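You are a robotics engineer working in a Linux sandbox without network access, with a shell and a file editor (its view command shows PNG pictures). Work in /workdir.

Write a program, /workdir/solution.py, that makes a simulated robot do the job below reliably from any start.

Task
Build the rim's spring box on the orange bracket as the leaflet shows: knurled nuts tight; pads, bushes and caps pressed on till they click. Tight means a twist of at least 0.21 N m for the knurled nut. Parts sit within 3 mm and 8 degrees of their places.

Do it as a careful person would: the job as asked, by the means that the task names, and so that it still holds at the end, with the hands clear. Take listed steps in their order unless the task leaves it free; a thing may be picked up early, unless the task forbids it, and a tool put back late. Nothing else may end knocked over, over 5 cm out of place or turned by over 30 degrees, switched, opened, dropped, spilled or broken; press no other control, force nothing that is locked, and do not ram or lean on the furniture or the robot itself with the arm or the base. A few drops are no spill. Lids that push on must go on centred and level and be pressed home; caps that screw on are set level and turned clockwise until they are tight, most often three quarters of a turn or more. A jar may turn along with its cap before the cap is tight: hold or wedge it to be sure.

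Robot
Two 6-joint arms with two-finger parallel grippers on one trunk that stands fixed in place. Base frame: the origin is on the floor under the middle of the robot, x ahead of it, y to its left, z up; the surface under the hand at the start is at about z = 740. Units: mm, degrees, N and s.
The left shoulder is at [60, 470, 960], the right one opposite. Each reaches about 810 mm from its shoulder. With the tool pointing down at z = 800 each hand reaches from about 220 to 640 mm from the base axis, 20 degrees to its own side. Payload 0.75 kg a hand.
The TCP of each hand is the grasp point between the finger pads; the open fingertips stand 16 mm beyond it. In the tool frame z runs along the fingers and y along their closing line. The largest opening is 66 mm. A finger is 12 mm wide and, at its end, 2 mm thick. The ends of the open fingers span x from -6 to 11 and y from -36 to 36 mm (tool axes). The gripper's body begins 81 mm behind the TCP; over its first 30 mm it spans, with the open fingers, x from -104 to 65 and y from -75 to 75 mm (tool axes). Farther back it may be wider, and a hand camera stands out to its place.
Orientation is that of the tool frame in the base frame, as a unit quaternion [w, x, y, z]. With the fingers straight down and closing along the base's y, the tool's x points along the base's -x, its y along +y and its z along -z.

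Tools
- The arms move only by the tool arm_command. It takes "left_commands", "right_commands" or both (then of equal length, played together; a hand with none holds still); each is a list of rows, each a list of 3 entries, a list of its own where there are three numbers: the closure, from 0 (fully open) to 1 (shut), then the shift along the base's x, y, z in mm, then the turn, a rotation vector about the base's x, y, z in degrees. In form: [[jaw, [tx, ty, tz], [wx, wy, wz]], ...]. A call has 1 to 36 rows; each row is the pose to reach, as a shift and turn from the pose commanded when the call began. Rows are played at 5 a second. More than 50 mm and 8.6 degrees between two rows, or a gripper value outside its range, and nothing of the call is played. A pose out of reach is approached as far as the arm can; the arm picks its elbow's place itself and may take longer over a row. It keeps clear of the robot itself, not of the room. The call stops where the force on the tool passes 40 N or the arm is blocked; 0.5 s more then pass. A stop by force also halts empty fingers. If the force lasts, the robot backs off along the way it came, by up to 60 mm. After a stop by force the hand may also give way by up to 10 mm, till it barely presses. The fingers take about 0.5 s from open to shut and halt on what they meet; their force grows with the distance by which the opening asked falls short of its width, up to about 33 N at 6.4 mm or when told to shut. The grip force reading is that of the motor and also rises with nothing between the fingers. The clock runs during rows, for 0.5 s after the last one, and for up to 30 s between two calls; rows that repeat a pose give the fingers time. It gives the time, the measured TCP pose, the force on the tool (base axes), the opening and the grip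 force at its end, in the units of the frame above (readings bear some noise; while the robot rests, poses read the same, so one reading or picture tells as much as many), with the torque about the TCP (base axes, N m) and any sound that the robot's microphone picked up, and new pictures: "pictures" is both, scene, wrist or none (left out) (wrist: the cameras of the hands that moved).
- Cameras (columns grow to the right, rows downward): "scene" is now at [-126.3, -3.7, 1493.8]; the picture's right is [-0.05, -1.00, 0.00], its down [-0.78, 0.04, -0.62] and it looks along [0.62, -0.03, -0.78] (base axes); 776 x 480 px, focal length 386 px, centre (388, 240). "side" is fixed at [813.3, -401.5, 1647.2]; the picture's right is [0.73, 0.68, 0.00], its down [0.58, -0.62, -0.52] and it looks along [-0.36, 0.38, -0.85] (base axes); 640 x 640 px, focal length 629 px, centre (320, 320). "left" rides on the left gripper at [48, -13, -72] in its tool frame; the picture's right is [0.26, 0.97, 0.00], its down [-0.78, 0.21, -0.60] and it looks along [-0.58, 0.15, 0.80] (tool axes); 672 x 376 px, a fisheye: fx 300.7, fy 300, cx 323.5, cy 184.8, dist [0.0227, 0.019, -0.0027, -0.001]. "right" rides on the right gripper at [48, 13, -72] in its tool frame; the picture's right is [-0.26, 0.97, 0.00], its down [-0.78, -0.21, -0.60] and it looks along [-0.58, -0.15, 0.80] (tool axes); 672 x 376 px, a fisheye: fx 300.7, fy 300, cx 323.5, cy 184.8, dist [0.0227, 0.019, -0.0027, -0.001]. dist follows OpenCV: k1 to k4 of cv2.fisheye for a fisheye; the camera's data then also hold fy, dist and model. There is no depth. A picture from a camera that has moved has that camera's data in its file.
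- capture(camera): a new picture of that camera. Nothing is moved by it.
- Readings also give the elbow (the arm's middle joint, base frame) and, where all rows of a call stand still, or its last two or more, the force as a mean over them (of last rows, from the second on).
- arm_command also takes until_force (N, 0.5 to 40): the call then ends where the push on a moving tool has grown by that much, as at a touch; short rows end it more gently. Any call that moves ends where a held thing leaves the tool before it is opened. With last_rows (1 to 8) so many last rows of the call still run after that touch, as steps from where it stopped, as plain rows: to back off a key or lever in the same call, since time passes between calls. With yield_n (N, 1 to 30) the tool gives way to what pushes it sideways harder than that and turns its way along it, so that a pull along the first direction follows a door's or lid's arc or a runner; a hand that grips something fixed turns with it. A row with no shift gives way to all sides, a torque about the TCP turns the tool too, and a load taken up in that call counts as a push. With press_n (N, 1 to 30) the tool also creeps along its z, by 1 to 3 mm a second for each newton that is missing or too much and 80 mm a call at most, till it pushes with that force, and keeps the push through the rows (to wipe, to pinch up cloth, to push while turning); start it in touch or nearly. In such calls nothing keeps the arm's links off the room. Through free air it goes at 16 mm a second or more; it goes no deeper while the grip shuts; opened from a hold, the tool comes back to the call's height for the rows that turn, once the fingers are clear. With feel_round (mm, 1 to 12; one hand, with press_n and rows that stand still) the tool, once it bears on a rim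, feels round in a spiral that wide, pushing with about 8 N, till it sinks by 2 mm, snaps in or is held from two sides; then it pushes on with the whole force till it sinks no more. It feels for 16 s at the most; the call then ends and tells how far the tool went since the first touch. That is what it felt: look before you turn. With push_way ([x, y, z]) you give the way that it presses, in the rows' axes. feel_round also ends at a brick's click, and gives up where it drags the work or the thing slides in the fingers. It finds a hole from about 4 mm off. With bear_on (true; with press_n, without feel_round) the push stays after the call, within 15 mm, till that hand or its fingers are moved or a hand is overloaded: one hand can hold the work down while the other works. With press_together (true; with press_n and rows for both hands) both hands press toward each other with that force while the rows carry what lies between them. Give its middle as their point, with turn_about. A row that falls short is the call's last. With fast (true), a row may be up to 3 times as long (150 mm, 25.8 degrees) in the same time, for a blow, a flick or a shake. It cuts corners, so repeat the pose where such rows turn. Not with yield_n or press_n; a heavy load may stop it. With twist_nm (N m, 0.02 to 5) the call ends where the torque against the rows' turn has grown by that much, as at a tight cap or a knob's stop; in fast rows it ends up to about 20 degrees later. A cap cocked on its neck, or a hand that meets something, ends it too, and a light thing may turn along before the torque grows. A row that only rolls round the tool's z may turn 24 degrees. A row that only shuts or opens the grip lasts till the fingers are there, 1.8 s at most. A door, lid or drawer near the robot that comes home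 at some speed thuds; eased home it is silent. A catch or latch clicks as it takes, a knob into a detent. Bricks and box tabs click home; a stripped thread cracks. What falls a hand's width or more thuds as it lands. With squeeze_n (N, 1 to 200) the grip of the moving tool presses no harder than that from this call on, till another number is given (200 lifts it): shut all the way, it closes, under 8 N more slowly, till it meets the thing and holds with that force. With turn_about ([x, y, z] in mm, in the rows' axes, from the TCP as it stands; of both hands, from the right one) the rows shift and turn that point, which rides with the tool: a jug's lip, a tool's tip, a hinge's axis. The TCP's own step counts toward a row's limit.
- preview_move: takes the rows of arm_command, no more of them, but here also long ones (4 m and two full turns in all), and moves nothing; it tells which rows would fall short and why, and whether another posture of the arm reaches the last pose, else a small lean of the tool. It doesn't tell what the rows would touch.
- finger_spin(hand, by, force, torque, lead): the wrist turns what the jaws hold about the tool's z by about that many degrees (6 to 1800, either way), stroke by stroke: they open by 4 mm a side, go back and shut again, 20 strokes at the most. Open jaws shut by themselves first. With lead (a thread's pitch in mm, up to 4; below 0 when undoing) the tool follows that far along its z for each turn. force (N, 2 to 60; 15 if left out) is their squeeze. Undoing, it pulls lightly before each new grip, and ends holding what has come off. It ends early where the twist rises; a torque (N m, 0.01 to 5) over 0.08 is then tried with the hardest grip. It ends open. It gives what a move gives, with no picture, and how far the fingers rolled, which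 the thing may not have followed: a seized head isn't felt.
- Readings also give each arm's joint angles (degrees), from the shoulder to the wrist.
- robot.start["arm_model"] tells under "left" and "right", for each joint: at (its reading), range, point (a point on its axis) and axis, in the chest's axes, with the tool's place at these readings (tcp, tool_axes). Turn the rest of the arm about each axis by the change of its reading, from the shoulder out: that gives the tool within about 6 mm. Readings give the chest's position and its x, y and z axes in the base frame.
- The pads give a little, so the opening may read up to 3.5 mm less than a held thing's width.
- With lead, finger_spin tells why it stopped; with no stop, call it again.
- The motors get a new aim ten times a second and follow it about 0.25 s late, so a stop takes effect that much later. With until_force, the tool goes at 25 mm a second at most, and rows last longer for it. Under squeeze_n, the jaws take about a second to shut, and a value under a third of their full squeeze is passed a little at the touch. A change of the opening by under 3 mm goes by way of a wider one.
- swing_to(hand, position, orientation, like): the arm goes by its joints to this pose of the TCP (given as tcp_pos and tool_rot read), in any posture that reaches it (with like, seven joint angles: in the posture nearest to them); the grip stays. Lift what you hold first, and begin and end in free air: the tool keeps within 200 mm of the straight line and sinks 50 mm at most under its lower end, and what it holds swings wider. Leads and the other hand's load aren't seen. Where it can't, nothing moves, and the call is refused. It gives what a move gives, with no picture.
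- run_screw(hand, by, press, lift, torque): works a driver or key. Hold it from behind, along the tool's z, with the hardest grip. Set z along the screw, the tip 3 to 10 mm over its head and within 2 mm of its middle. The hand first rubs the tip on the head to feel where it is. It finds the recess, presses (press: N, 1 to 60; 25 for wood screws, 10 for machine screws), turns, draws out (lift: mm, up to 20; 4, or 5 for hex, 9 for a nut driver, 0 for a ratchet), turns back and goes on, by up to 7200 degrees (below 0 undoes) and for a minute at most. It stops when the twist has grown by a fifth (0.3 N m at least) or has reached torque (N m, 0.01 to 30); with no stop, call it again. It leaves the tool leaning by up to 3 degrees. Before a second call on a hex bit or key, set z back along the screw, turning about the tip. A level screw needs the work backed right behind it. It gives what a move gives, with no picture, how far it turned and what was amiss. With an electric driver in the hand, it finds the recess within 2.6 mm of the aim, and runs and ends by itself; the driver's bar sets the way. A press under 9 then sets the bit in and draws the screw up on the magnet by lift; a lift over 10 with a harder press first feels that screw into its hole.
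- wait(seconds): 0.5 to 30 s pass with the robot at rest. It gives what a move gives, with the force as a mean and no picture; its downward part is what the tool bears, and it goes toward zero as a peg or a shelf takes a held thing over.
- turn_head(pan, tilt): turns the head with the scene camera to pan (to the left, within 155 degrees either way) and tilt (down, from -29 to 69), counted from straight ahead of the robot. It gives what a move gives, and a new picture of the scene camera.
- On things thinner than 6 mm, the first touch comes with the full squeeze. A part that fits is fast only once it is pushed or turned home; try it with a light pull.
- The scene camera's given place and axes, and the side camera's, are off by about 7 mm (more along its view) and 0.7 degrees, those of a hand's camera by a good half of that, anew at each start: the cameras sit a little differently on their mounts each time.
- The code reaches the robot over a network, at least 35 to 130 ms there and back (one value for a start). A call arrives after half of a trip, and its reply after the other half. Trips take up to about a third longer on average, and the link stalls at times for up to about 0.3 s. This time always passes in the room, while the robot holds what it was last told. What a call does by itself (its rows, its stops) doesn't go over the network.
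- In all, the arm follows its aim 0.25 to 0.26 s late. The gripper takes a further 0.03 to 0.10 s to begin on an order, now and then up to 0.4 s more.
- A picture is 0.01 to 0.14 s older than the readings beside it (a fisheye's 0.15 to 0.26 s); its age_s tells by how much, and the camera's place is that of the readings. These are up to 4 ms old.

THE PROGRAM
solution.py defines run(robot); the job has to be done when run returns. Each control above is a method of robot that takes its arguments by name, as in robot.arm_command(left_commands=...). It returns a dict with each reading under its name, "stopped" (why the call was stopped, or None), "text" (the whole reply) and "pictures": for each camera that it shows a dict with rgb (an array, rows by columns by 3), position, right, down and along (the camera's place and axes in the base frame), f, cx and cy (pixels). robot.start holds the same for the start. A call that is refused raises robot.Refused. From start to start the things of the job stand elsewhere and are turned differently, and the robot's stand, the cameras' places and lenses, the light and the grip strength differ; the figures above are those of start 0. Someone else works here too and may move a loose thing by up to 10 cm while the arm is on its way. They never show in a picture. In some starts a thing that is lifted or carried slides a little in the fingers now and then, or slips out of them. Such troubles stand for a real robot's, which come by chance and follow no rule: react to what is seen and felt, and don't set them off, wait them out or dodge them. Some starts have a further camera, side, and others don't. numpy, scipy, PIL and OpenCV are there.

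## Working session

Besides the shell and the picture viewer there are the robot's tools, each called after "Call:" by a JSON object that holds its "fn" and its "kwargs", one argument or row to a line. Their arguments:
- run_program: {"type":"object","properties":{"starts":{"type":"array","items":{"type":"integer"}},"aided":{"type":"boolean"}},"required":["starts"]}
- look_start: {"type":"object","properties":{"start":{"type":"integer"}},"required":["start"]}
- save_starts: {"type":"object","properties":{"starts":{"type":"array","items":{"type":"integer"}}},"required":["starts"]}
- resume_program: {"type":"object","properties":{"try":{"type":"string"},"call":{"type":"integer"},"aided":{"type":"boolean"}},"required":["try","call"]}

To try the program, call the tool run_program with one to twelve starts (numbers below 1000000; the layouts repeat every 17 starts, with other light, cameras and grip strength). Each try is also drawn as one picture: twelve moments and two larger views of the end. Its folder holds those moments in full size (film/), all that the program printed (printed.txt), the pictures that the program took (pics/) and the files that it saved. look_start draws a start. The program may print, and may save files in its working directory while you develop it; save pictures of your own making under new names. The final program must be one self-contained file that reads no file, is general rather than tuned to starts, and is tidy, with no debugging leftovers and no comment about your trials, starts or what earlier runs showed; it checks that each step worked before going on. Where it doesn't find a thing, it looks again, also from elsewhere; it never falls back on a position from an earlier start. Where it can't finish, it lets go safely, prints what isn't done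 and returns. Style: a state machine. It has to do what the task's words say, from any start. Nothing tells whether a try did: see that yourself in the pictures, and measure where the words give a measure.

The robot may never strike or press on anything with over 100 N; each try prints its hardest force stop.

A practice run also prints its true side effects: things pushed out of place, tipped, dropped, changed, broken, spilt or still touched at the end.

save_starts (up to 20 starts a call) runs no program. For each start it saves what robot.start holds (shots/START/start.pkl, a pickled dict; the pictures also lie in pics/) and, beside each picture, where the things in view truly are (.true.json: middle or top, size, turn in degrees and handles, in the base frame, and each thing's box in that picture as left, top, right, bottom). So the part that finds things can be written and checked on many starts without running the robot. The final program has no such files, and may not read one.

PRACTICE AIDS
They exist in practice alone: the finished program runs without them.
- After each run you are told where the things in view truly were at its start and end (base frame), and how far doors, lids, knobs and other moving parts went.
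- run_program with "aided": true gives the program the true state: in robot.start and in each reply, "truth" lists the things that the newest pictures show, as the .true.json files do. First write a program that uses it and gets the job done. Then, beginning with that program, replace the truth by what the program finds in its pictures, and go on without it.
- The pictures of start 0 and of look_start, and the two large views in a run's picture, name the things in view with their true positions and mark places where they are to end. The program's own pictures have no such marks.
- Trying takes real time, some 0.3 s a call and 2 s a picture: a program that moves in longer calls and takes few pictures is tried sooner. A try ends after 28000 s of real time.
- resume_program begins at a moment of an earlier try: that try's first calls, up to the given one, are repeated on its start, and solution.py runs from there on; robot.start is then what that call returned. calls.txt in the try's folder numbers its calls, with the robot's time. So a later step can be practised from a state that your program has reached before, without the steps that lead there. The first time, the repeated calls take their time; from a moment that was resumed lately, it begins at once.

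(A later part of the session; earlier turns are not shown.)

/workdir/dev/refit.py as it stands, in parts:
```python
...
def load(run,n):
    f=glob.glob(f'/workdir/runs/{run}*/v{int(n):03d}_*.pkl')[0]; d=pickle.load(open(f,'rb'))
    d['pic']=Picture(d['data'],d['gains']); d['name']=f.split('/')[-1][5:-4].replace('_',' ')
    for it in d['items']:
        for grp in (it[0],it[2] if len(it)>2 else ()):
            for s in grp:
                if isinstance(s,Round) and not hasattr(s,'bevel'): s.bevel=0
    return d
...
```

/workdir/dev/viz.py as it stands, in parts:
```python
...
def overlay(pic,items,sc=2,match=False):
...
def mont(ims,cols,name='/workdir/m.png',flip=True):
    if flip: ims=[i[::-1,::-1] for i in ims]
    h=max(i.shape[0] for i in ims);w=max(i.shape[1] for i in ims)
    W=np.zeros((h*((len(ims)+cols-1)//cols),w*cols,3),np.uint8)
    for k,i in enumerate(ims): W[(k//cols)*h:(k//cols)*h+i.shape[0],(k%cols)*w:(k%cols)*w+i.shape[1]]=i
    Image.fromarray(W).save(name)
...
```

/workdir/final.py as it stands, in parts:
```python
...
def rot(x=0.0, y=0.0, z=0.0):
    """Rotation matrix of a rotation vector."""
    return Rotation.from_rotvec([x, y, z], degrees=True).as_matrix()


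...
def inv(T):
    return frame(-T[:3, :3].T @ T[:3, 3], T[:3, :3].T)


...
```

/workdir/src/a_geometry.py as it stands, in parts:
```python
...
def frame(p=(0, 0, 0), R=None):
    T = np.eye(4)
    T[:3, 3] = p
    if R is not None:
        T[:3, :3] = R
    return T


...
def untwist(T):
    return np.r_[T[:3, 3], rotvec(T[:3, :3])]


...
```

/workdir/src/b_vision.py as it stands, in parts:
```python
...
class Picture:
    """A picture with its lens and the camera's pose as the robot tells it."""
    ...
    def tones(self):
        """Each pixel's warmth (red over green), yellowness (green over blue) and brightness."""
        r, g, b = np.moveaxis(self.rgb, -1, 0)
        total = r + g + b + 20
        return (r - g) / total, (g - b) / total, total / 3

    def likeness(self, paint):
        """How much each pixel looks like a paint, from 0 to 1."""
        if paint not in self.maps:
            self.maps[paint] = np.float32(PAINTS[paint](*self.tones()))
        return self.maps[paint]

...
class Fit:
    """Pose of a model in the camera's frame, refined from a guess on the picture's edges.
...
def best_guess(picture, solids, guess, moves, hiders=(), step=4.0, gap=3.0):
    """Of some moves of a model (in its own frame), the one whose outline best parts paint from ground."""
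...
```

View /workdir/m.png

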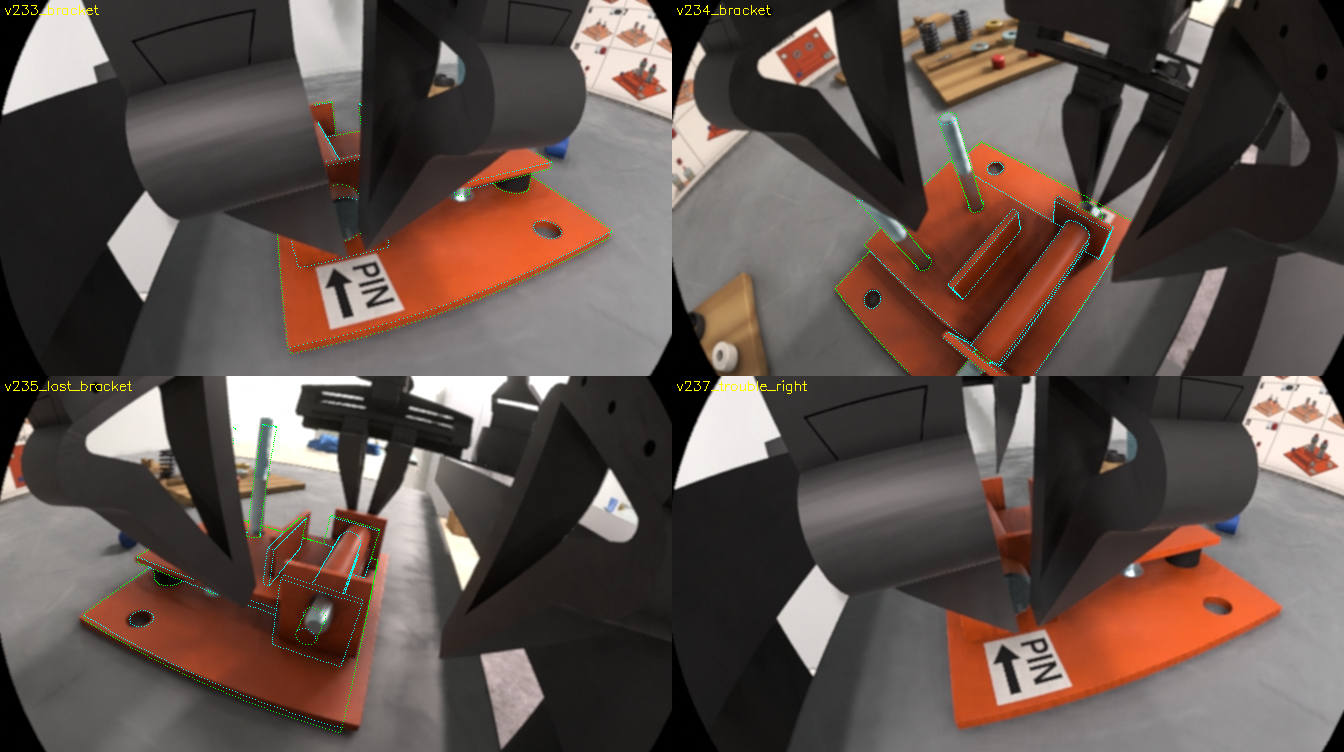

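```bash
cd /workdir && cat src/b_vision.py; cat dev/show.py; ls dev; head -50 dev/driver_full.py
```

```text
from a_geometry import *  #dev

# ----------------------------------------------------------------------------
# Pictures
# ----------------------------------------------------------------------------

def ramp(value, low, high):
    return np.clip((value - low) / (high - low), 0, 1)


def grey_gains(rgb):
    """Channel gains that make the grey which prevails in the middle of a picture neutral."""
    pixels = cv2.blur(np.float32(rgb), (5, 5))[::2, 200:-200:2].reshape(-1, 3)
    pixels = pixels[(pixels.mean(1) > 70) & (pixels.max(1) < 245)]
    tint = pixels / pixels.mean(1, keepdims=True)
    counts, marks, _ = np.histogram2d(tint[:, 0], tint[:, 2], 32, [(0.84, 1.16)] * 2)
    peak = marks[list(np.unravel_index(np.argmax(cv2.GaussianBlur(counts, (0, 0), 1)), counts.shape))] + 0.005
    grey = tint[np.abs(tint[:, ::2] - peak).max(1) < 0.05]
    return 1 / np.median(grey, 0) if len(grey) else np.ones(3)


class Picture:
    """A picture with its lens and the camera's pose as the robot tells it."""

    def __init__(self, data, gains):
        self.data = data
        self.gains = gains  #dev
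        self.rgb = cv2.GaussianBlur(data['rgb'].astype(np.float32), (0, 0), 0.7) * np.float32(gains)
        self.rgb *= np.clip(120 / max(np.percentile(self.rgb[::4, ::4].mean(2), 75), 1), 0.65, 1.4)
        self.height, self.width = self.rgb.shape[:2]
        axes = Rotation.from_matrix(np.c_[data['right'], data['down'], data['along']])
        self.told = frame(data['position'], axes.as_matrix())
        self.fisheye = data.get('model') == 'fisheye'
        self.focal = np.array([data['f'], data.get('fy', data['f'])])
        self.centre = np.array([data['cx'], data['cy']]) - 0.5
        self.maps = {}

    def project(self, points):
        """Pixels of points in the camera's frame."""
        points = np.asarray(points, float)
        if not self.fisheye:
            return points[..., :2] / np.maximum(points[..., 2:], 1e-3) * self.focal + self.centre
        aside = np.maximum(np.linalg.norm(points[..., :2], axis=-1, keepdims=True), 1e-9)
        angle = np.minimum(np.arctan2(aside, points[..., 2:]), 1.5)
        bent = angle * np.polyval(np.r_[self.data['dist'][::-1], 1], angle ** 2)
        return points[..., :2] * (bent / aside) * self.focal + self.centre

    def shows(self, pixels, margin=3):
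        inside = ((pixels > margin) & (pixels < np.array([self.width, self.height]) - 1 - margin)).all(-1)
        if self.fisheye:
            inside &= np.linalg.norm(pixels - self.centre, axis=-1) < 1.08 * self.focal[0]
        return inside

    def tones(self):
        """Each pixel's warmth (red over green), yellowness (green over blue) and brightness."""
        r, g, b = np.moveaxis(self.rgb, -1, 0)
        total = r + g + b + 20
        return (r - g) / total, (g - b) / total, total / 3

    def likeness(self, paint):
        """How much each pixel looks like a paint, from 0 to 1."""
        if paint not in self.maps:
            self.maps[paint] = np.float32(PAINTS[paint](*self.tones()))
        return self.maps[paint]

    def tuned(self, paint, site):
        """The picture as it is read for a part at a site: on the table, a paint's tint is told from that and deepened."""
        if site != 'table' or paint not in TINTS:
            return self
        w, y, v = self.tones()
        table = (v > 65) & (np.abs(w) + np.abs(y) < 0.04)
        if not table.any():
            return self
        tint = np.float32(TINTS[paint](w - np.median(w[table]), y - np.median(y[table]), v / np.median(v[table])))
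        other = copy(self)
        other.rgb = self.rgb + tint[..., None] * np.float32([-20, 8, 12] if paint == 'steel' else [12, 4, -16])
        other.maps = {**self.maps, paint: tint}
        return other


# Each paint as a function of warmth, yellowness and brightness.
PAINTS = {
    'orange': lambda w, y, v: ramp(w, 0.13, 0.25) * ramp(y, 0.0, 0.05),
    'red': lambda w, y, v: ramp(w, 0.18, 0.32) * ramp(y, 0.09, 0.04),
    'blue': lambda w, y, v: ramp(y, -0.05, -0.13),
    'wood': lambda w, y, v: ramp(y, 0.04, 0.10) * ramp(w, 0.22, 0.16) * ramp(w, 0.0, 0.04),
    'brass': lambda w, y, v: ramp(y - w, 0.07, 0.14),
    'olive': lambda w, y, v: ramp(y, 0.05, 0.11) * ramp(w, 0.24, 0.15),
    'steel': lambda w, y, v: ramp(w + y, 0.14, 0.03) * ramp(v, 40, 70) * ramp(y, -0.14, -0.07),
    'white': lambda w, y, v: ramp(np.abs(w) + np.abs(y), 0.14, 0.05) * (0.7 * ramp(v, 35, 65) + 0.3 * ramp(v, 90, 170)),
    'black': lambda w, y, v: ramp(v, 90, 60) * ramp(np.abs(w) + np.abs(y), 0.22, 0.12),
    'finger': lambda w, y, v: ramp(v, 100, 55),
}
# Some of them again, as functions of how these differ from the table's.
TINTS = {
    'steel': lambda w, y, v: ramp(w, -0.01, -0.03) * ramp(v, 0.25, 0.45) * ramp(y, -0.14, -0.07),
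    'white': lambda w, y, v: (np.maximum(ramp(w + y, 0.007, 0.02), ramp(v, 1.4, 1.7))
                              * ramp(np.abs(w) + np.abs(y), 0.14, 0.06) * ramp(v, 0.4, 0.6)),
    'brass': lambda w, y, v: ramp(y, 0.03, 0.09) * ramp(y - w, -0.02, 0.06),
}
# These take on the colours round them, so their edges count whatever the colour.
SHINY = ('steel', 'brass', 'white')


def sample(image, pixels):
    pixels = np.float32(pixels)
    values = cv2.remap(image, pixels[..., 0], pixels[..., 1], cv2.INTER_LINEAR, borderMode=cv2.BORDER_REPLICATE)
    return values.reshape(pixels.shape[:-1] + image.shape[2:])


# ----------------------------------------------------------------------------
# Fitting a model's edges to a picture
# ----------------------------------------------------------------------------

class Edges:
    """The edge points of a model that a camera should see, with what hides them taken out."""

    def __init__(self, picture, solids, pose, hiders=(), step=2.0):
        eye = inv(pose)[:3, 3]
        rows, paints, holes = [], [], []
        for solid in solids:
            part = solid.outline(carry(inv(solid.pose), eye), step)
            R = solid.pose[:3, :3]
            rows.append(np.c_[carry(solid.pose, part[:, :3]), part[:, 3:6] @ R.T, part[:, 6:9] @ R.T, part[:, 9]])
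            paints += [solid.paint] * len(part)
            holes += [isinstance(solid, Hole) and solid.paint in SHINY] * len(part)
        rows, paints = np.vstack(rows), np.array(paints)
        everything = list(solids) + placed(hiders, inv(pose))
        sight = rows[:, :3] - eye
        distance = np.linalg.norm(sight, axis=1)
        across = unit(np.cross(rows[:, 3:6], sight))
        across *= np.sign((across * rows[:, 6:9]).sum(1) + 1e-9)[:, None]
        shown = first_hit(everything, eye, unit(sight))[0] > distance - 1.4
        shown &= picture.shows(picture.project(carry(pose, rows[:, :3])))
        depth, index = first_hit(everything, eye, unit(unit(sight) + 0.008 * across))
        behind = np.where(np.isfinite(depth), np.array([s.paint for s in everything])[index], '')
        shown &= (behind != 'finger') | ~np.isin(paints, ('black', 'finger'))
        self.points, self.tangents, self.across = rows[shown, :3], rows[shown, 3:6], across[shown]
        self.paints, self.holes = paints[shown], np.array(holes)[shown]
        self.bold = (behind != paints)[shown] & (rows[shown, 9] > 0)

    def in_picture(self, picture, pose):
        """Pixel of each point, and the outward normal there."""
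        pixels = picture.project(carry(pose, self.points))
        along = unit(picture.project(carry(pose, self.points + 0.1 * self.tangents)) - pixels)
        normals = np.c_[-along[:, 1], along[:, 0]]
        outward = picture.project(carry(pose, self.points + 0.1 * self.across)) - pixels
        return pixels, normals * np.sign((normals * outward).sum(1) + 1e-12)[:, None]

    def paint_along(self, picture, pixels):
        values = np.zeros(pixels.shape[:-1], np.float32)
        for paint in set(self.paints):
            mine = self.paints == paint
            values[mine] = sample(picture.likeness(paint), pixels[mine])
        return values

    def match(self, picture, pose, reach):
        """Look across each point for the picture's edge: its pixel, the normal and a weight."""
        pixels, normals = self.in_picture(picture, pose)
        offsets = np.arange(-reach - 2, reach + 3)
        line = pixels[:, None] + offsets[:, None] * normals[:, None]
        aside = np.c_[normals[:, 1], -normals[:, 0]][:, None]
        colour = sum(sample(picture.rgb, line + k * aside) for k in (-1, 0, 1)) / 3
        paint = self.paint_along(picture, line)
        slope = np.linalg.norm(colour[:, 2:] - colour[:, :-2], axis=2)
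        before, here, after = slope[:, :-2], slope[:, 1:-1], slope[:, 2:]
        inner, outer = paint[:, :-4], paint[:, 4:]
        vague = np.isin(self.paints, SHINY)[:, None] * (0.15 if reach <= 6 else 0.05)
        fitting = np.where(self.bold[:, None], np.maximum(inner - outer, 0) + 0.12 * inner + vague,
                           (0.4 * np.minimum(inner, outer) + vague) * (reach <= 4 + 2 * self.holes)[:, None])
        score = fitting * here / (here + 25) * ((here >= before) & (here > after) & (here > 5))
        score *= picture.shows(line[:, 2:-2], 1)
        best = np.argmax(score * np.exp(-0.5 * (offsets[2:-2] / reach) ** 2), 1)
        pick = np.arange(len(best)), best
        bend = np.minimum(before[pick] - 2 * here[pick] + after[pick], -1e-3)
        found = offsets[2:-2][best] + np.clip(0.5 * (before[pick] - after[pick]) / bend, -0.5, 0.5)
        return pixels + found[:, None] * normals, normals, score[pick] * (1 + 3 * self.holes)


class Fit:
    """Pose of a model in the camera's frame, refined from a guess on the picture's edges.

    slack is the guess's uncertainty along and about the model's own axes. share tells how much of
    the outline was found again, cover how much of it has the right paint inside, and backing how
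    many of all the edges were found, inner ones too, if there are enough of them to go by.
    """

    def __init__(self, picture, solids, guess, slack, hiders=(), reaches=(12, 7, 4, 3), step=2.0, start=None):
        self.pose = guess if start is None else start
        self.share = self.cover = self.backing = self.count = 0
        slack = np.maximum(np.asarray(slack, float), 1e-3)
        state = untwist(inv(guess) @ self.pose)
        for reach in reaches:
            edges = Edges(picture, solids, self.pose, hiders, step)
            if edges.bold.sum() < 8:
                return
            targets, normals, weights = edges.match(picture, self.pose, reach)

            def misses(v):
                return ((picture.project(carry(guess @ twist(v), edges.points)) - targets) * normals).sum(1)

            for width in (reach, reach / 2, reach / 3, reach / 4):
                miss = misses(state)
                slopes = np.transpose([(misses(state + 0.01 * e) - miss) / 0.01 for e in np.eye(6)])
                trust = 0.5 * weights / (1 + (miss / max(width, 0.7)) ** 2) ** 2
                normal = slopes.T @ (trust[:, None] * slopes) + np.diag(slack ** -2)
                state -= np.linalg.solve(normal, slopes.T @ (trust * miss) + state / slack ** 2)
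            self.pose = guess @ twist(state)
        agreed = (np.abs(misses(state)) < 1.5) & (weights > 0.04)
        self.count = int((agreed & edges.bold).sum())
        self.share, self.backing = self.count / edges.bold.sum(), agreed.mean() * (agreed.sum() >= 100)
        pixels, normals = edges.in_picture(picture, self.pose)
        self.cover = float(edges.paint_along(picture, pixels - 3.5 * normals)[edges.bold].mean())


def best_guess(picture, solids, guess, moves, hiders=(), step=4.0, gap=3.0):
    """Of some moves of a model (in its own frame), the one whose outline best parts paint from ground."""
    edges = Edges(picture, solids, guess, hiders, step)
    if edges.bold.sum() < 8:
        return guess, 0.0
    _, normals = edges.in_picture(picture, guess)
    poses = guess @ np.asarray(moves)
    points = np.einsum('mij,nj->nmi', poses[:, :3, :3], edges.points) + poses[:, :3, 3]
    pixels = picture.project(points)
    contrast = sum(edges.paint_along(picture, pixels - k * gap * normals[:, None])
                   - edges.paint_along(picture, pixels + k * gap * normals[:, None]) for k in (1, 2)) / 2
    step = np.linalg.norm(sample(picture.rgb, pixels - gap * normals[:, None])
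                          - sample(picture.rgb, pixels + gap * normals[:, None]), axis=-1)
    contrast += 0.6 * np.isin(edges.paints, SHINY)[:, None] * step / (step + 25)
    scores = (contrast * picture.shows(pixels))[edges.bold].mean(0)
    return poses[np.argmax(scores)], float(scores.max())


def evidence(picture, solids, pose, hiders):
    """By how many mm a model's edges that show in the picture, inner ones too, exceed those that do not."""
    edges = Edges(picture, solids, pose, hiders, 1.0)
    if not len(edges.points):
        return 0.0
    pixels, normals = edges.in_picture(picture, pose)
    colour = sample(picture.rgb, pixels[:, None] + np.arange(-2, 3)[:, None] * normals[:, None])
    slope = np.linalg.norm(colour[:, 2:] - colour[:, :-2], axis=2).max(1)
    return float(((slope - 12) / (slope + 12)).sum())
"""show.py rundir cols scale [crop=x0,y0,x1,y1] [raw] ids... -> m.png"""
import sys,glob; sys.path.insert(0,'/workdir/dev')
from viz import *
from e_world import *
run=sorted(glob.glob(f"/workdir/runs/{sys.argv[1]}*"))[0]; cols=int(sys.argv[2]); sc=float(sys.argv[3]); ims=[]; crop=None; raw=False
for a in sys.argv[4:]:
    if a.startswith('crop='): crop=[int(v) for v in a[5:].split(',')]; continue
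    if a=='raw': raw=True; continue
    if a=='over': raw=False; continue
    r=run
    if ':' in a: r=sorted(glob.glob("/workdir/runs/"+a.split(":")[0]+"*"))[0]; a=a.split(':')[1]
    f=glob.glob(f'{r}/v{int(a):03d}_*.pkl')[0]; d=pickle.load(open(f,'rb'))
    pic=Picture(d['data'],d['gains']); S=max(sc,1)
    im=overlay(pic,[] if raw else d['items'],S)
    if pic.fisheye: im=im[::-1,::-1]
    if crop: im=im[int(crop[1]*S):int(crop[3]*S),int(crop[0]*S):int(crop[2]*S)]
    im=np.ascontiguousarray(im)
    if sc<1: im=cv2.resize(im,None,fx=sc,fy=sc,interpolation=cv2.INTER_AREA)
    cv2.putText(im,f.split('/')[-1][:-4],(4,14),0,0.45,(255,255,0),1); ims.append(im)
mont(ims,cols,flip=False)
__pycache__
base.py
bundle.py
driver1.py
driver2.py
driver3.py
driver_full.py
e1.py
e2.py
ed.py
fing0.py
fing1.py
fing2.py
geo1.py
geo2.py
hooks.py
kin.py
lays.py
lk.py
o220.py
ocup.py
off.py
ohunt.py
opeg.py
opin.py
owash.py
pv.py
refit.py
rough.py
show.py
t_bias.py
t_cap.py
t_corr.py
t_hold.py
t_plan.py
t_rack.py
t_slide.py
t_stress.py
t_survey.py
t_tow.py
tab.py
teal.py
viz.py
wb.py
wh.py
import sys; sys.path.insert(0,'/workdir/src')
from i_machine import *
```

```bash
cd /workdir && cat > dev/osight.py <<'E'
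import sys,glob; sys.path.insert(0,'/workdir/dev')
from viz import *
from e_world import *
f=glob.glob(f'/workdir/runs/{sys.argv[1]}/v{int(sys.argv[2]):03d}_*.pkl')[0]; d=pickle.load(open(f,'rb'))
print(d.keys())
picture=Picture(d['data'],d['gains']); solids,pose,hiders=d['items'][0]; expected=d['expected']
ims=[overlay(picture,[(solids,expected,hiders)],1)[::-1,::-1]]
for doubt in (8.,30.):
    steps = np.linspace(-doubt, doubt, 2 * int(np.ceil(doubt / 2.5)) + 1)
    turns = (0,) if doubt < 10 else (-9, -6, -3, 0, 3, 6, 9)
    moves = [frame((x, y, 0), rot(z=a)) for a in turns for x in steps for y in steps]
    for name,start in (('exp',expected),('guess',best_guess(picture, solids, expected, moves, hiders, step=6.0)[0])):
        fit = Fit(picture, solids, expected, doubt * np.array([0.5, 0.5, 0.3, 0.1, 0.1, 0.2]), hiders, reaches=(8, 5, 3, 3) if doubt < 10 else (16, 12, 8, 5, 3, 3), start=start)
        print(doubt,name,untwist(inv(expected)@start).round(1),untwist(inv(expected)@fit.pose).round(1),fit.share,fit.backing,fit.count)
        ims.append(overlay(picture,[(solids,fit.pose,hiders)],1)[::-1,::-1])
mont([np.ascontiguousarray(i) for i in ims],2,flip=False)
E
python3 dev/osight.py 053_start311 235; grep -h "sight failed" runs/05[23]*/log.txt runs/04[789]*/log.txt | cut -c1-110 | wc -l;  grep "sight failed" runs/05[23]*/log.txt runs/04[789]*/log.txt | cut -c1-130
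```

```text
dict_keys(['data', 'gains', 'items', 'truth', 'expected'])
8.0 exp [0. 0. 0. 0. 0. 0.] [-2.   2.4  1.8  0.7 -0.1  1. ] 0.19782214156079855 0.2459639126305793 109
8.0 guess [-8. -0.  0.  0.  0.  0.] [-8.2  2.6  2.4  0.6 -1.   1.7] 0.28520499108734404 0.27449078564500484 160
30.0 exp [0. 0. 0. 0. 0. 0.] [-5.   7.5  4.6  3.4  0.8  0.5] 0.2290909090909091 0.2398414271555996 126
30.0 guess [17.5  0.  -0.   0.  -0.   3. ] [25.3 -3.4 -3.1 -1.5 -6.5  3. ] 0.43359375 0.31152073732718893 222
23
runs/052_start301/log.txt:[ 256.8 #163] sight failed rocker 0.2556818181818182 45 v074_lost_rocker
runs/052_start305/log.txt:[ 513.0 #280] sight failed rocker 0.17532467532467533 27 v213_lost_rocker
runs/052_start305/log.txt:[ 549.7 #292] sight failed rocker 0.42727272727272725 94 v223_lost_rocker
runs/052_start309/log.txt:[ 178.1 #114] sight failed right tray 1.0 11 v051_lost_right_tray
runs/053_start310/log.txt:[ 805.8 #478] sight failed bracket 0 0 v387_lost_bracket
runs/053_start311/log.txt:[ 467.1 #278] sight failed bracket 0.5675675675675675 21 v112_lost_bracket
runs/053_start311/log.txt:[ 761.8 #435] sight failed bracket 0.43359375 222 v235_lost_bracket
runs/053_start311/log.txt:[ 825.3 #467] sight failed bracket 0.46487603305785125 225 v257_lost_bracket
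runs/053_start311/log.txt:[ 892.0 #501] sight failed bracket 0.43685300207039335 211 v280_lost_bracket
runs/053_start311/log.txt:[ 956.2 #534] sight failed bracket 0.4410569105691057 217 v302_lost_bracket
runs/053_start311/log.txt:[1020.4 #566] sight failed bracket 0.4408817635270541 220 v324_lost_bracket
runs/053_start311/log.txt:[1082.4 #597] sight failed bracket 0.4484848484848485 222 v346_lost_bracket
runs/053_start311/log.txt:[1145.3 #629] sight failed bracket 0.394 197 v368_lost_bracket
runs/053_start311/log.txt:[1210.4 #663] sight failed bracket 0.40388349514563104 208 v391_lost_bracket
runs/053_start311/log.txt:[1273.3 #695] sight failed bracket 0.41295546558704455 204 v413_lost_bracket
runs/053_start312/log.txt:[ 367.3 #233] sight failed bracket 0.10526315789473684 2 v098_lost_bracket
runs/053_start313/log.txt:[  25.8 #17] sight failed bracket 0.8909090909090909 49 v008_lost_bracket
runs/053_start313/log.txt:[  70.9 #46] sight failed bracket 0.3225806451612903 20 v018_lost_bracket
runs/053_start313/log.txt:[ 777.9 #415] sight failed bracket 0.5957446808510638 28 v253_lost_bracket
runs/053_start314/log.txt:[ 548.8 #304] sight failed left tray 0.9696969696969697 32 v147_lost_left_tray
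runs/053_start316/log.txt:[1135.1 #628] sight failed right tray 0 0 v346_lost_right_tray
runs/053_start316/log.txt:[1148.8 #633] sight failed left tray 0 0 v350_lost_left_tray
runs/053_start316/log.txt:[1152.3 #635] sight failed left tray 0 0 v352_lost_left_traygrep: runs/04[789]*/log.txt: No such file or directory
grep: runs/04[789]*/log.txt: No such file or directory
```

View /workdir/m.png

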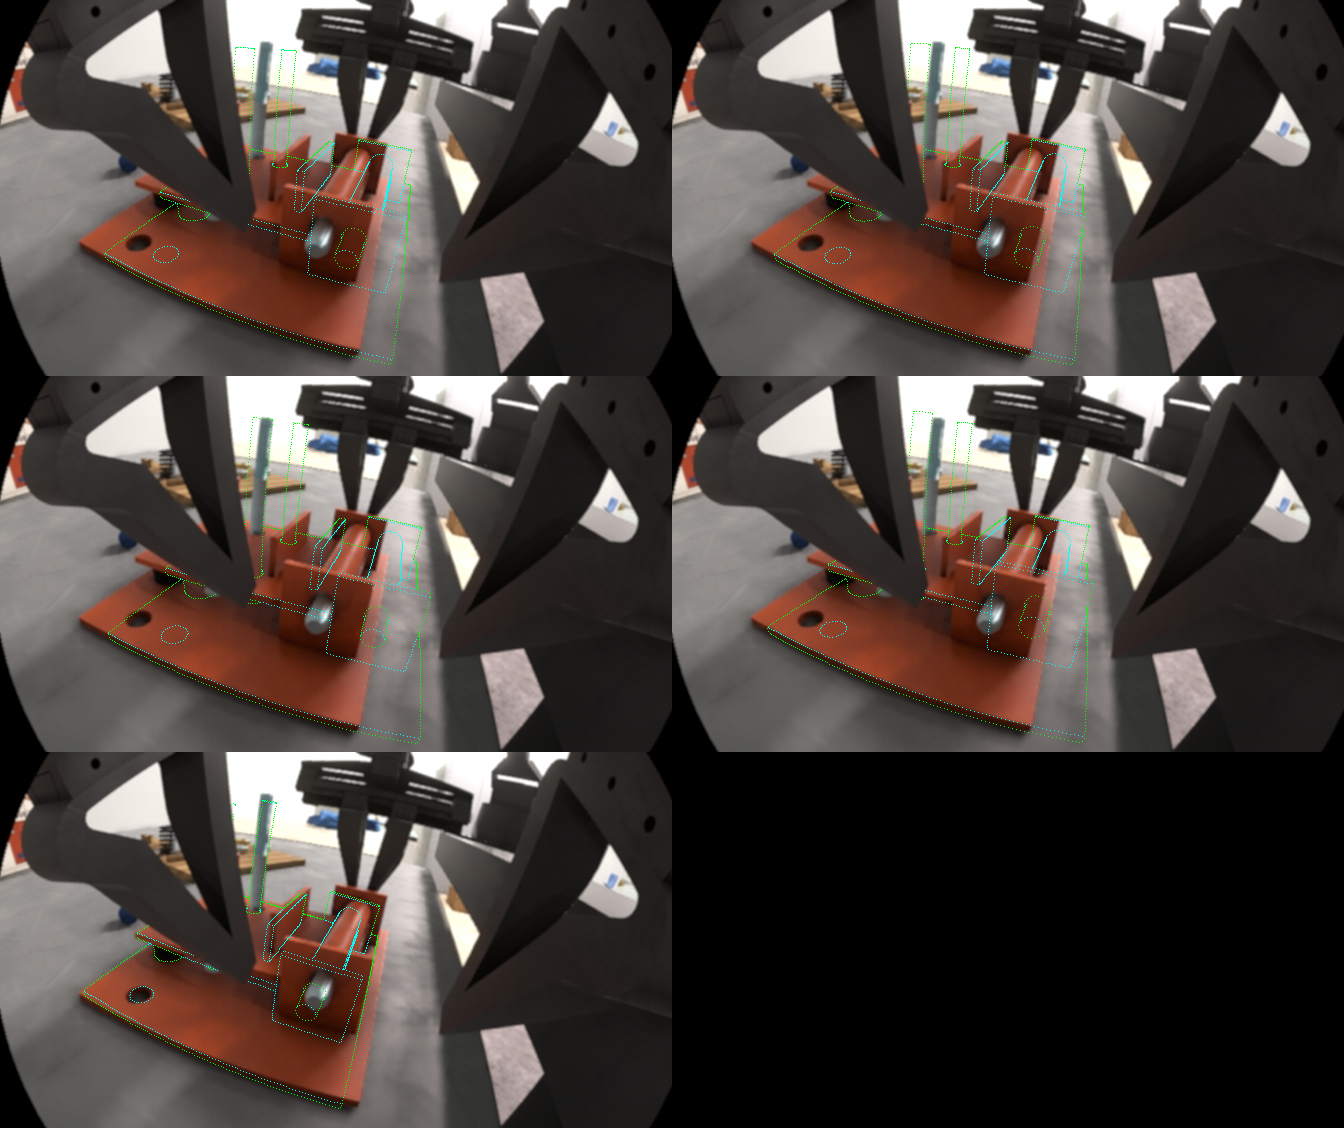

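```bash
cd /workdir && cat > dev/osight.py <<'E'
import sys,glob; sys.path.insert(0,'/workdir/dev')
from viz import *
from e_world import *
ims=[]
for a in sys.argv[1:]:
  r,i=a.split(':')
  f=glob.glob(f'/workdir/runs/*start{r}/v{int(i):03d}_*.pkl')[0]; d=pickle.load(open(f,'rb'))
  picture=Picture(d['data'],d['gains']); solids,pose,hiders=d['items'][0]; expected=d['expected']
  print(a,d['gains'])
  ims+=[np.uint8(np.dstack([picture.likeness('orange')*255]*3))[::-1,::-1]]
  for doubt in (30.,):
    steps = np.linspace(-doubt, doubt, 2 * int(np.ceil(doubt / 2.5)) + 1)
    turns = (0,) if doubt < 10 else (-9, -6, -3, 0, 3, 6, 9)
    moves = [frame((x, y, 0), rot(z=a)) for a in turns for x in steps for y in steps]
    start=best_guess(picture, solids, expected, moves, hiders, step=6.0)[0]
    fit = Fit(picture, solids, start, 8 * np.array([0.5, 0.5, 0.3, 0.1, 0.1, 0.2]), hiders, reaches=(8, 5, 3, 3))
    print(doubt,untwist(inv(expected)@start).round(1),untwist(inv(expected)@fit.pose).round(1),fit.share,fit.backing,fit.count)
    ims.append(overlay(picture,[(solids,fit.pose,hiders)],1)[::-1,::-1])
  w,y,v=picture.tones()
  for (px,py) in ((370,270),(375,230),(340,310),(200,260),(330,210),(290,170),(345,180),(400,300)):
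    print(px,py,w[375-py,671-px].round(3),y[375-py,671-px].round(3),v[375-py,671-px].round())
mont([np.ascontiguousarray(i) for i in ims],2,flip=False)
E
python3 dev/osight.py 311:235 311:368
```

```text
311:235 [0.98 1.   1.02]
30.0 [17.5  0.  -0.   0.  -0.   3. ] [17.2  4.   3.8  0.7 -2.1  2.5] 0.6599597585513078 0.656188605108055 328
370 270 0.14 0.025 128.0
375 230 0.137 0.027 147.0
340 310 0.259 0.06 99.0
200 260 0.282 0.084 83.0
330 210 0.305 0.089 64.0
290 170 0.334 0.1 72.0
345 180 0.227 0.054 128.0
400 300 0.013 -0.001 140.0
311:368 [0.98 1.   1.02]
30.0 [17.5  0.  -0.   0.  -0.   3. ] [16.8  4.1  4.1  0.6 -2.1  2.6] 0.6533864541832669 0.635305528612997 328
370 270 0.143 0.023 119.0
375 230 0.161 0.033 116.0
340 310 0.265 0.066 87.0
200 260 0.279 0.083 83.0
330 210 0.3 0.086 62.0
290 170 0.323 0.099 74.0
345 180 0.267 0.073 112.0
400 300 0.013 0.0 146.0
```

View /workdir/m.png

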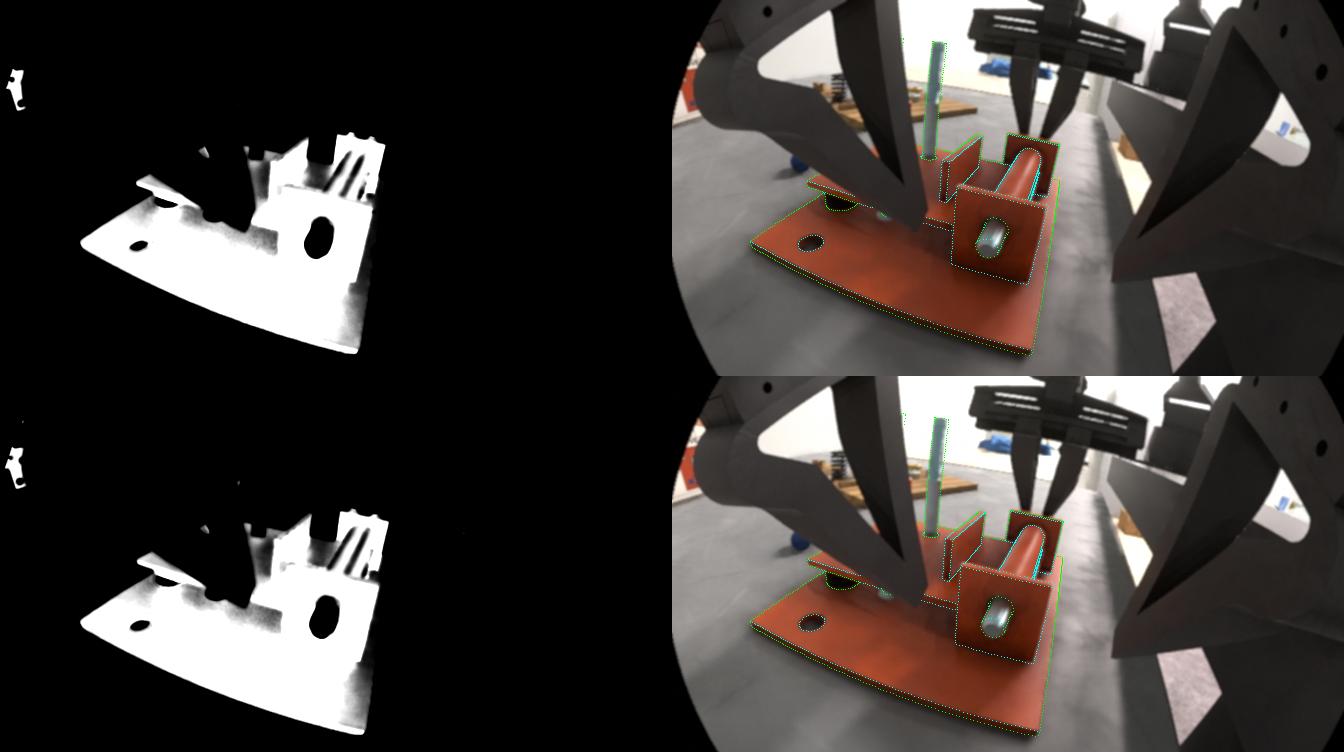

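```bash
cd /workdir && python3 dev/show.py 053_start313 2 1 7 8 18 253 053_start314:147 052_start309:51; W=170 ./L 053_start313 "==== BRING" "play|settle" | head -40
```

```text
6 ==== BRING pad
6 drag left [0. -21. 0.]
8 sight bracket [-12. 7.8 6.2 1.2 -0.5 1.7] share 0.69 191 v004_bracket
10 sight bracket [-1. 0.1 0.2 0. 0.1 0.] share 0.61 138 v005_bracket
12 gap 4.6
13 sight bracket [6.7 0.6 -1.7 -0.5 -0.1 0.2] share 0.68 55 v006_bracket
15 sight bracket [2.8 2.6 -0.7 -0.2 0.2 3.] share 0.79 52 v007_bracket
15 lag [576.2 21.3] [-7.3 -3.8 -0.2 0. 0. -3.4] sag [0.2 -0. 0.1 0. 0.2 -0.2]
17 sight failed bracket 0.8909090909090909 49 v008_lost_bracket
17 TROUBLE the bracket is not where it was
17 ==== RECOVER pad
22 ==== SURVEY pad
25 survey bracket [579.1 23.] -2.5 0.9 0.97
25 survey rocker [646.9 236.8] -2.7 0.95 0.91
25 survey right tray [546.1 -246.8] 4.9 0.67 0.88
25 survey left tray [485.3 274.2] -2.5 0.7 0.82
25 survey rack [676.3 -290.2] -0.9 0.72 0.73
25 ==== NEXT pad
25 ==== BRING pad
25 drag left [0. -15. 0.]
27 sight bracket [-0.4 -0.5 0.5 0.2 1.7 0.4] share 0.76 188 v011_bracket
29 sight bracket [-0.6 1.3 0.2 -0.1 0. 0.2] share 0.65 136 v012_bracket
35 gap 4.2
36 sight bracket [2.6 -0.8 -0.3 -0.4 0. 0.7] share 0.82 59 v013_bracket
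38 sight bracket [0.9 1.7 -1.6 -0.5 0. 0.8] share 0.85 60 v014_bracket
38 lag [560.3 29.7] [-7.7 -3.8 0.8 0. 0. -2.1] sag [0.3 -0.2 0.5 -0.2 -0. -0.3]
40 sight bracket [2.8 3.9 -2.5 -0.3 -0.2 2.8] share 0.8 51 v015_bracket
40 lag [544.8 30.8] [-11.8 -8.1 0.6 0. 0. -3.6] sag [0.7 -0.2 0.5 -0.2 0.3 -0.7]
42 sight bracket [15.6 10.5 -5.5 -1.4 0.4 6.6] share 0.58 59 v016_bracket
42 lag [529.3 31.9] [-23. -13.8 3.4 0. 0. -5.4] sag [1.2 -0. 0.4 0.1 0.6 -1.3]
44 sight bracket [11.3 14.7 -4.1 0.2 -2. 11.4] share 0.84 65 v017_bracket
44 lag [513.8 33.] [-3.4 -8.5 0. 0. 0. -6.3] sag [1.6 -0. 0.9 0. 0.1 -1.5]
46 sight failed bracket 0.3225806451612903 20 v018_lost_bracket
46 TROUBLE the bracket is not where it was
46 ==== RECOVER pad
51 ==== SURVEY pad
54 survey bracket [516.7 28.3] 4.8 0.88 0.97
54 survey rocker [647. 236.8] -2.7 0.95 0.89
54 survey right tray [546.1 -246.8] 4.9 0.67 0.88
54 survey left tray [485.3 274.2] -2.5 0.7 0.81
```

View /workdir/m.png

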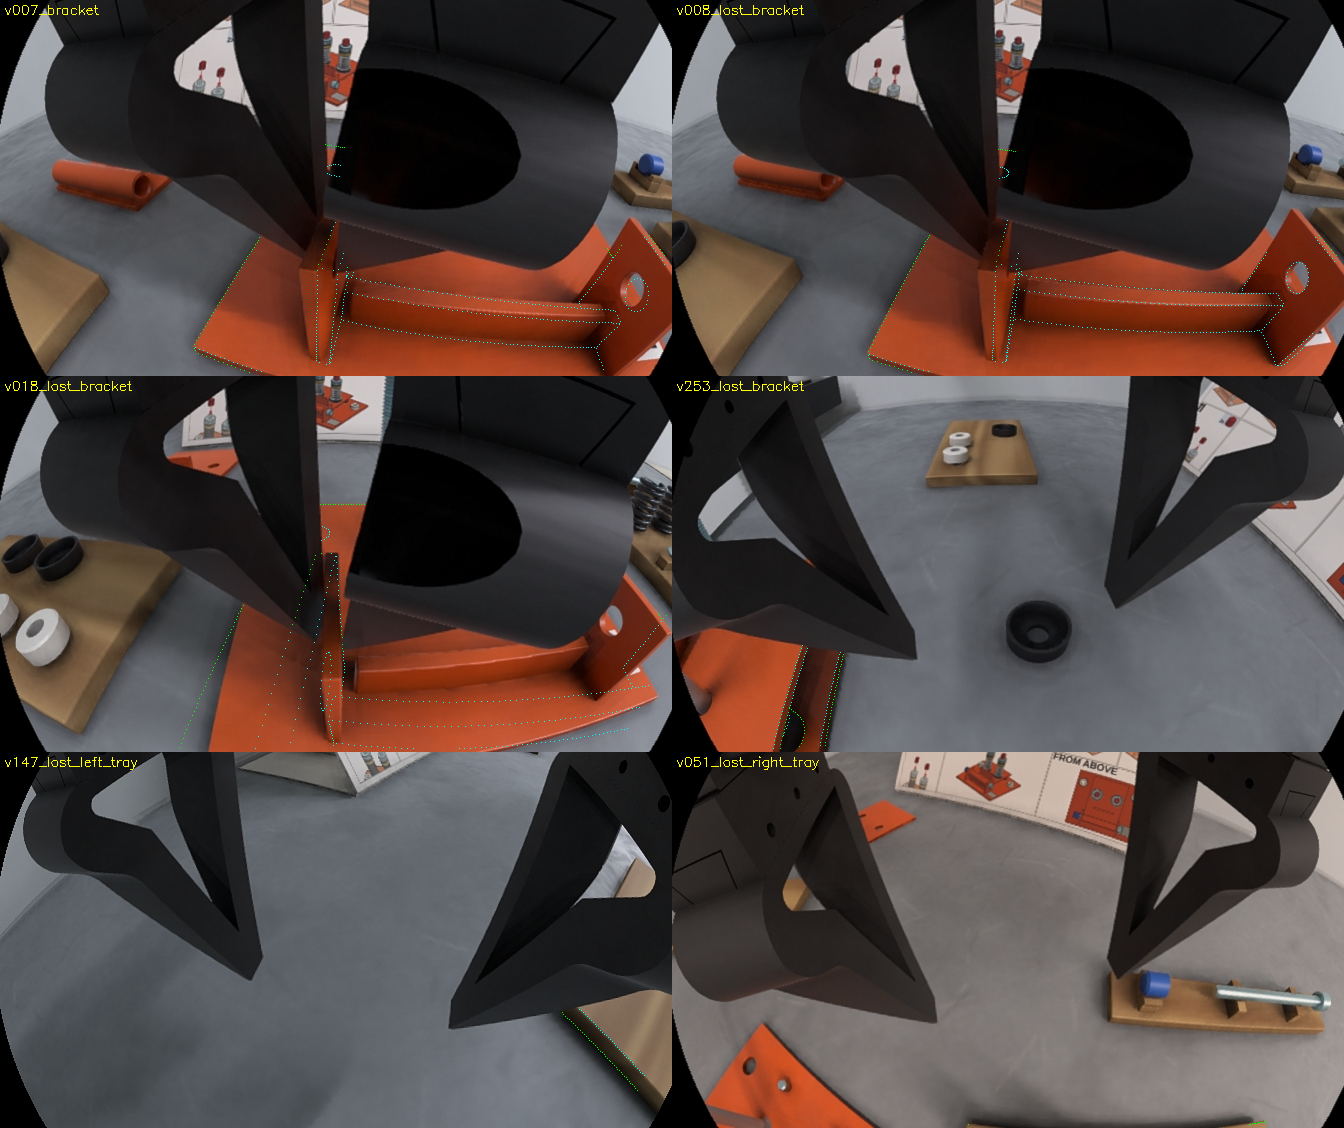

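```bash
cd /workdir && grep -n "TROUBLE\|====" runs/053_start310/log.txt | tail -42 | cut -c1-150; W=200 ./L 053_start310 "#64[0-9]" | head -50
```

```text
1124:[ 836.1 #494] ==== NEXT pin
1125:[ 836.1 #494] ==== SURVEY pin
1131:[ 843.7 #497] ==== NEXT pin
1132:[ 843.7 #497] ==== BRING pin
1157:[ 866.4 #514] ==== SURVEY pin
1163:[ 871.9 #517] ==== NEXT pin
1164:[ 871.9 #517] ==== FETCH pin
1186:[ 898.0 #531] ==== FIT pin
1228:[ 913.4 #540] ==== FIX pin
1247:[ 925.0 #549] ==== SECURE pin
1285:[ 955.5 #570] ==== CHECK pin
1290:[ 957.7 #572] ==== NEXT pin cap
1291:[ 957.7 #572] ==== FETCH pin cap
1374:[1046.4 #618] ==== FIT pin cap
1384:[1057.3 #624] TROUBLE the pin cap has left the fingers
1385:[1057.3 #624] ==== RECOVER pin cap
1392:[1066.9 #632] ==== SEARCH pin cap
1413:[1095.4 #644] ==== NEXT pin cap
1414:[1095.4 #644] ==== FETCH pin cap
1417:[1099.6 #645] TROUBLE the right arm does not reach
1418:[1099.6 #645] ==== RECOVER pin cap
1424:[1104.0 #651] TROUBLE the left arm does not reach
1425:[1104.0 #651] ==== RECOVER pin cap
1431:[1108.5 #657] TROUBLE the left arm does not reach
1432:[1108.5 #657] ==== RECOVER pin cap
1438:[1113.1 #663] TROUBLE the left arm does not reach
1439:[1113.1 #663] ==== RECOVER pin cap
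1445:[1117.5 #669] TROUBLE the left arm does not reach
1446:[1117.5 #669] ==== RECOVER pin cap
1452:[1122.0 #675] TROUBLE the left arm does not reach
1453:[1122.0 #675] ==== RECOVER pin cap
1459:[1126.6 #681] TROUBLE the left arm does not reach
1460:[1126.6 #681] ==== RECOVER pin cap
1466:[1131.0 #687] TROUBLE the left arm does not reach
1467:[1131.0 #687] ==== RECOVER pin cap
1473:[1135.5 #693] TROUBLE the left arm does not reach
1474:[1135.5 #693] ==== RECOVER pin cap
1480:[1140.0 #699] TROUBLE the left arm does not reach
1481:[1140.0 #699] ==== RECOVER pin cap
1487:[1144.4 #705] TROUBLE the left arm does not reach
1488:[1144.4 #705] ==== FINISH pin cap
1493:[1147.6 #708] TROUBLE the left arm does not reach
640 sight bracket [-1. 0.9 0.6 0.3 0.2 0.1] share 0.9 433 v478_bracket
640 LOOK FOR pin cap [325. 50. 0.] 125 [(np.float64(1.28), 'bracket', [321.0, 51.0, 13.0], [-0.4, -0.9, -0.0])] TRUE [322.0,54.0,754.0]T90 v479_hunt
641 play 19 cmd [55.1 35.5 85.7 -1.3 59. -57.8] q [54.8 35.1 85.6 0.1 60. -58.9] sag [0.2 -0.3 -1.3 -1. 0.5 0.7] 483 [1.1, 0.6, 2.2]
642 sight bracket [-0.1 1.1 1.3 0.1 -0.1 -0.2] share 0.79 355 v480_bracket
642 LOOK FOR pin cap [321.3 50.8 13.] 64.25 [(np.float64(1.26), 'bracket', [322.0, 51.0, 13.0], [0.4, 0.9, -0.0])] TRUE [322.0,54.0,754.0]T90 v481_hunt
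643 play 13 cmd [55.3 35.1 86.5 -1.4 58. -57.2] q [55.1 35.2 85.8 0.1 59.4 -58.1] sag [0.4 -0.6 -0.4 -1.1 -0.7 1.3] 482 [0.8, -1.0, 1.7]
644 sight bracket [-0.1 -0.2 -0.3 0.1 0. 0.1] share 0.76 317 v482_bracket
644 LOOK FOR pin cap [321.5 51.1 12.7] 64.25 [(np.float64(1.25), 'bracket', [322.0, 51.0, 12.0], [0.4, 0.9, -0.0])] TRUE [322.0,54.0,754.0]T90 v483_hunt
644 ==== NEXT pin cap
644 ==== FETCH pin cap
645 SAID right hand out of reach, approached as far as the arm can: row 15 (row 15: the arm would meet the other arm; short by 23.0 mm and 4.0 degrees)
645 play 19 cmd [65.3 34.4 73.9 1.2 72.2 -1.3] q [61.1 26.6 82.3 0.1 71. 4.5] sag [-1. -0.8 0.6 1. -0.5 -1.2] 493 [-3.3, -5.7, 0.0]
645 TROUBLE the right arm does not reach
645 ==== RECOVER pin cap
647 play 3 cmd [55.3 34.1 86.1 -1.2 58.2 -57.3] q [55.2 35.2 86. -0.1 59.3 -58.5] sag [0.1 -1. 0.1 -1.2 -1.2 0.7] 481 [2.9, -3.7, -0.8]
649 play 3 cmd [61.1 26.7 82.2 0.1 71. 4.5] q [61.1 26.7 82.2 0.1 71.1 4.5] sag [0. 0. 0. 0. 0. 0.] 493 [-1.2, -2.1, -1.2]
650 play 3 cmd [55.3 34.1 86.1 -1.2 58.2 -57.3] q [55.2 35.1 86. -0.1 59.3 -58.5] sag [0.1 -1. 0.1 -1.2 -1.2 0.7] 481 [2.5, -3.0, -0.6]
651 SAID left hand out of reach, approached as far as the arm can: row 1 (row 1: the arm would meet the other arm; short by 6.0 mm and 1.0 degrees)
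651 play 8 cmd [55.3 29.5 83.7 -1.2 64. -57.4] q [55.1 35.1 86.1 0.2 59.3 -58.6] sag [0.1 -1. 0.1 -1.2 -1.2 0.7] 481 [1.2, -1.4, -1.2]
651 TROUBLE the left arm does not reach
651 ==== RECOVER pin cap
653 play 3 cmd [55.1 35.1 86.1 0.2 59.3 -58.6] q [55.1 35.1 86.1 0.2 59.4 -58.6] sag [0. 0. 0. 0. 0. 0.] 481 [1.5, -2.3, -2.1]
655 play 3 cmd [61.1 26.7 82.2 0.1 71.1 4.5] q [61.1 26.7 82.2 0.1 71.1 4.5] sag [0. 0. 0. 0. 0. 0.] 493 [-1.1, -1.7, -1.6]
656 play 3 cmd [55.1 35.1 86.1 0.2 59.3 -58.6] q [55.1 35. 86.1 0.2 59.3 -58.6] sag [0. 0. 0. 0. 0. 0.] 481 [1.6, -2.7, -2.1]
657 SAID left hand out of reach, approached as far as the arm can: row 1 (row 1: the arm would meet the other arm; short by 10.0 mm and 1.0 degrees)
657 play 8 cmd [55.1 30.3 83.6 0.2 65.3 -58.5] q [55.1 35. 86. 0.2 59.4 -58.6] sag [0. 0. 0. 0. 0. 0.] 481 [1.1, -2.6, -1.1]
657 TROUBLE the left arm does not reach
657 ==== RECOVER pin cap
659 play 3 cmd [55.1 35. 86. 0.2 59.4 -58.6] q [55. 35. 85.9 0.2 59.4 -58.6] sag [0. 0. 0. 0. 0. 0.] 482 [-0.1, -1.4, -1.7]
661 play 3 cmd [61.1 26.7 82.2 0.1 71.1 4.6] q [61.1 26.7 82.2 0.1 71.1 4.6] sag [0. 0. 0. 0. 0. 0.] 494 [-1.6, -1.0, -0.9]
662 play 3 cmd [55.1 35. 86. 0.2 59.4 -58.6] q [55. 34.9 86. 0.2 59.4 -58.6] sag [0. 0. 0. 0. 0. 0.] 482 [0.8, -2.5, -1.6]
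663 SAID left hand out of reach, approached as far as the arm can: row 1 (row 1: the arm would meet the other arm; short by 9.0 mm and 1.0 degrees)
663 play 8 cmd [55.1 30.3 83.4 0.2 65.3 -58.5] q [55.1 34.9 85.9 0.2 59.4 -58.6] sag [0. 0. 0. 0. 0. 0.] 482 [0.9, -1.1, -2.5]
663 TROUBLE the left arm does not reach
663 ==== RECOVER pin cap
665 play 3 cmd [55.1 34.9 85.9 0.2 59.4 -58.6] q [55.1 34.9 85.9 0.2 59.5 -58.6] sag [0. 0. 0. 0. 0. 0.] 482 [-1.1, -0.5, -2.2]
667 play 3 cmd [61.1 26.7 82.2 0.1 71.1 4.6] q [61.1 26.7 82.2 0.1 71.1 4.6] sag [0. 0. 0. 0. 0. 0.] 494 [-0.7, -0.7, 0.3]
668 play 3 cmd [55.1 34.9 85.9 0.2 59.4 -58.6] q [55. 34.8 85.9 0.2 59.4 -58.6] sag [0. 0. 0. 0. 0. 0.] 482 [0.8, 0.4, -2.0]
669 SAID left hand out of reach, approached as far as the arm can: row 1 (row 1: the arm would meet the other arm; short by 10.0 mm and 1.0 degrees)
669 play 8 cmd [55.1 30.2 83.4 0.2 65.4 -58.5] q [55. 34.8 85.9 0.2 59.4 -58.6] sag [0. 0. 0. 0. 0. 0.] 482 [0.5, 0.2, -1.9]
669 TROUBLE the left arm does not reach
669 ==== RECOVER pin cap
671 play 3 cmd [55. 34.8 85.9 0.2 59.4 -58.6] q [55. 34.9 85.7 0.2 59.5 -58.6] sag [0. 0. 0. 0. 0. 0.] 482 [-0.4, -1.2, -2.1]
673 play 3 cmd [61.1 26.8 82.2 0.1 71. 4.5] q [61.1 26.8 82.2 0.1 71. 4.5] sag [0. 0. 0. 0. 0. 0.] 493 [-0.7, -0.3, 0.3]
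674 play 3 cmd [55. 34.8 85.9 0.2 59.4 -58.6] q [55. 34.9 85.6 0.2 59.6 -58.6] sag [0. 0. 0. 0. 0. 0.] 483 [0.2, -0.9, -2.2]
675 SAID left hand out of reach, approached as far as the arm can: row 1 (row 1: the arm would meet the other arm; short by 10.0 mm and 1.0 degrees)
675 play 8 cmd [55. 30.3 83.1 0.2 65.6 -58.5] q [55. 34.8 85.7 0.2 59.5 -58.6] sag [0. 0. 0. 0. 0. 0.] 482 [0.0, -0.1, -1.2]
675 TROUBLE the left arm does not reach
675 ==== RECOVER pin cap
677 play 3 cmd [55. 34.8 85.7 0.2 59.5 -58.6] q [55. 34.8 85.7 0.2 59.6 -58.6] sag [0. 0. 0. 0. 0. 0.] 483 [1.2, -1.2, -1.2]
```

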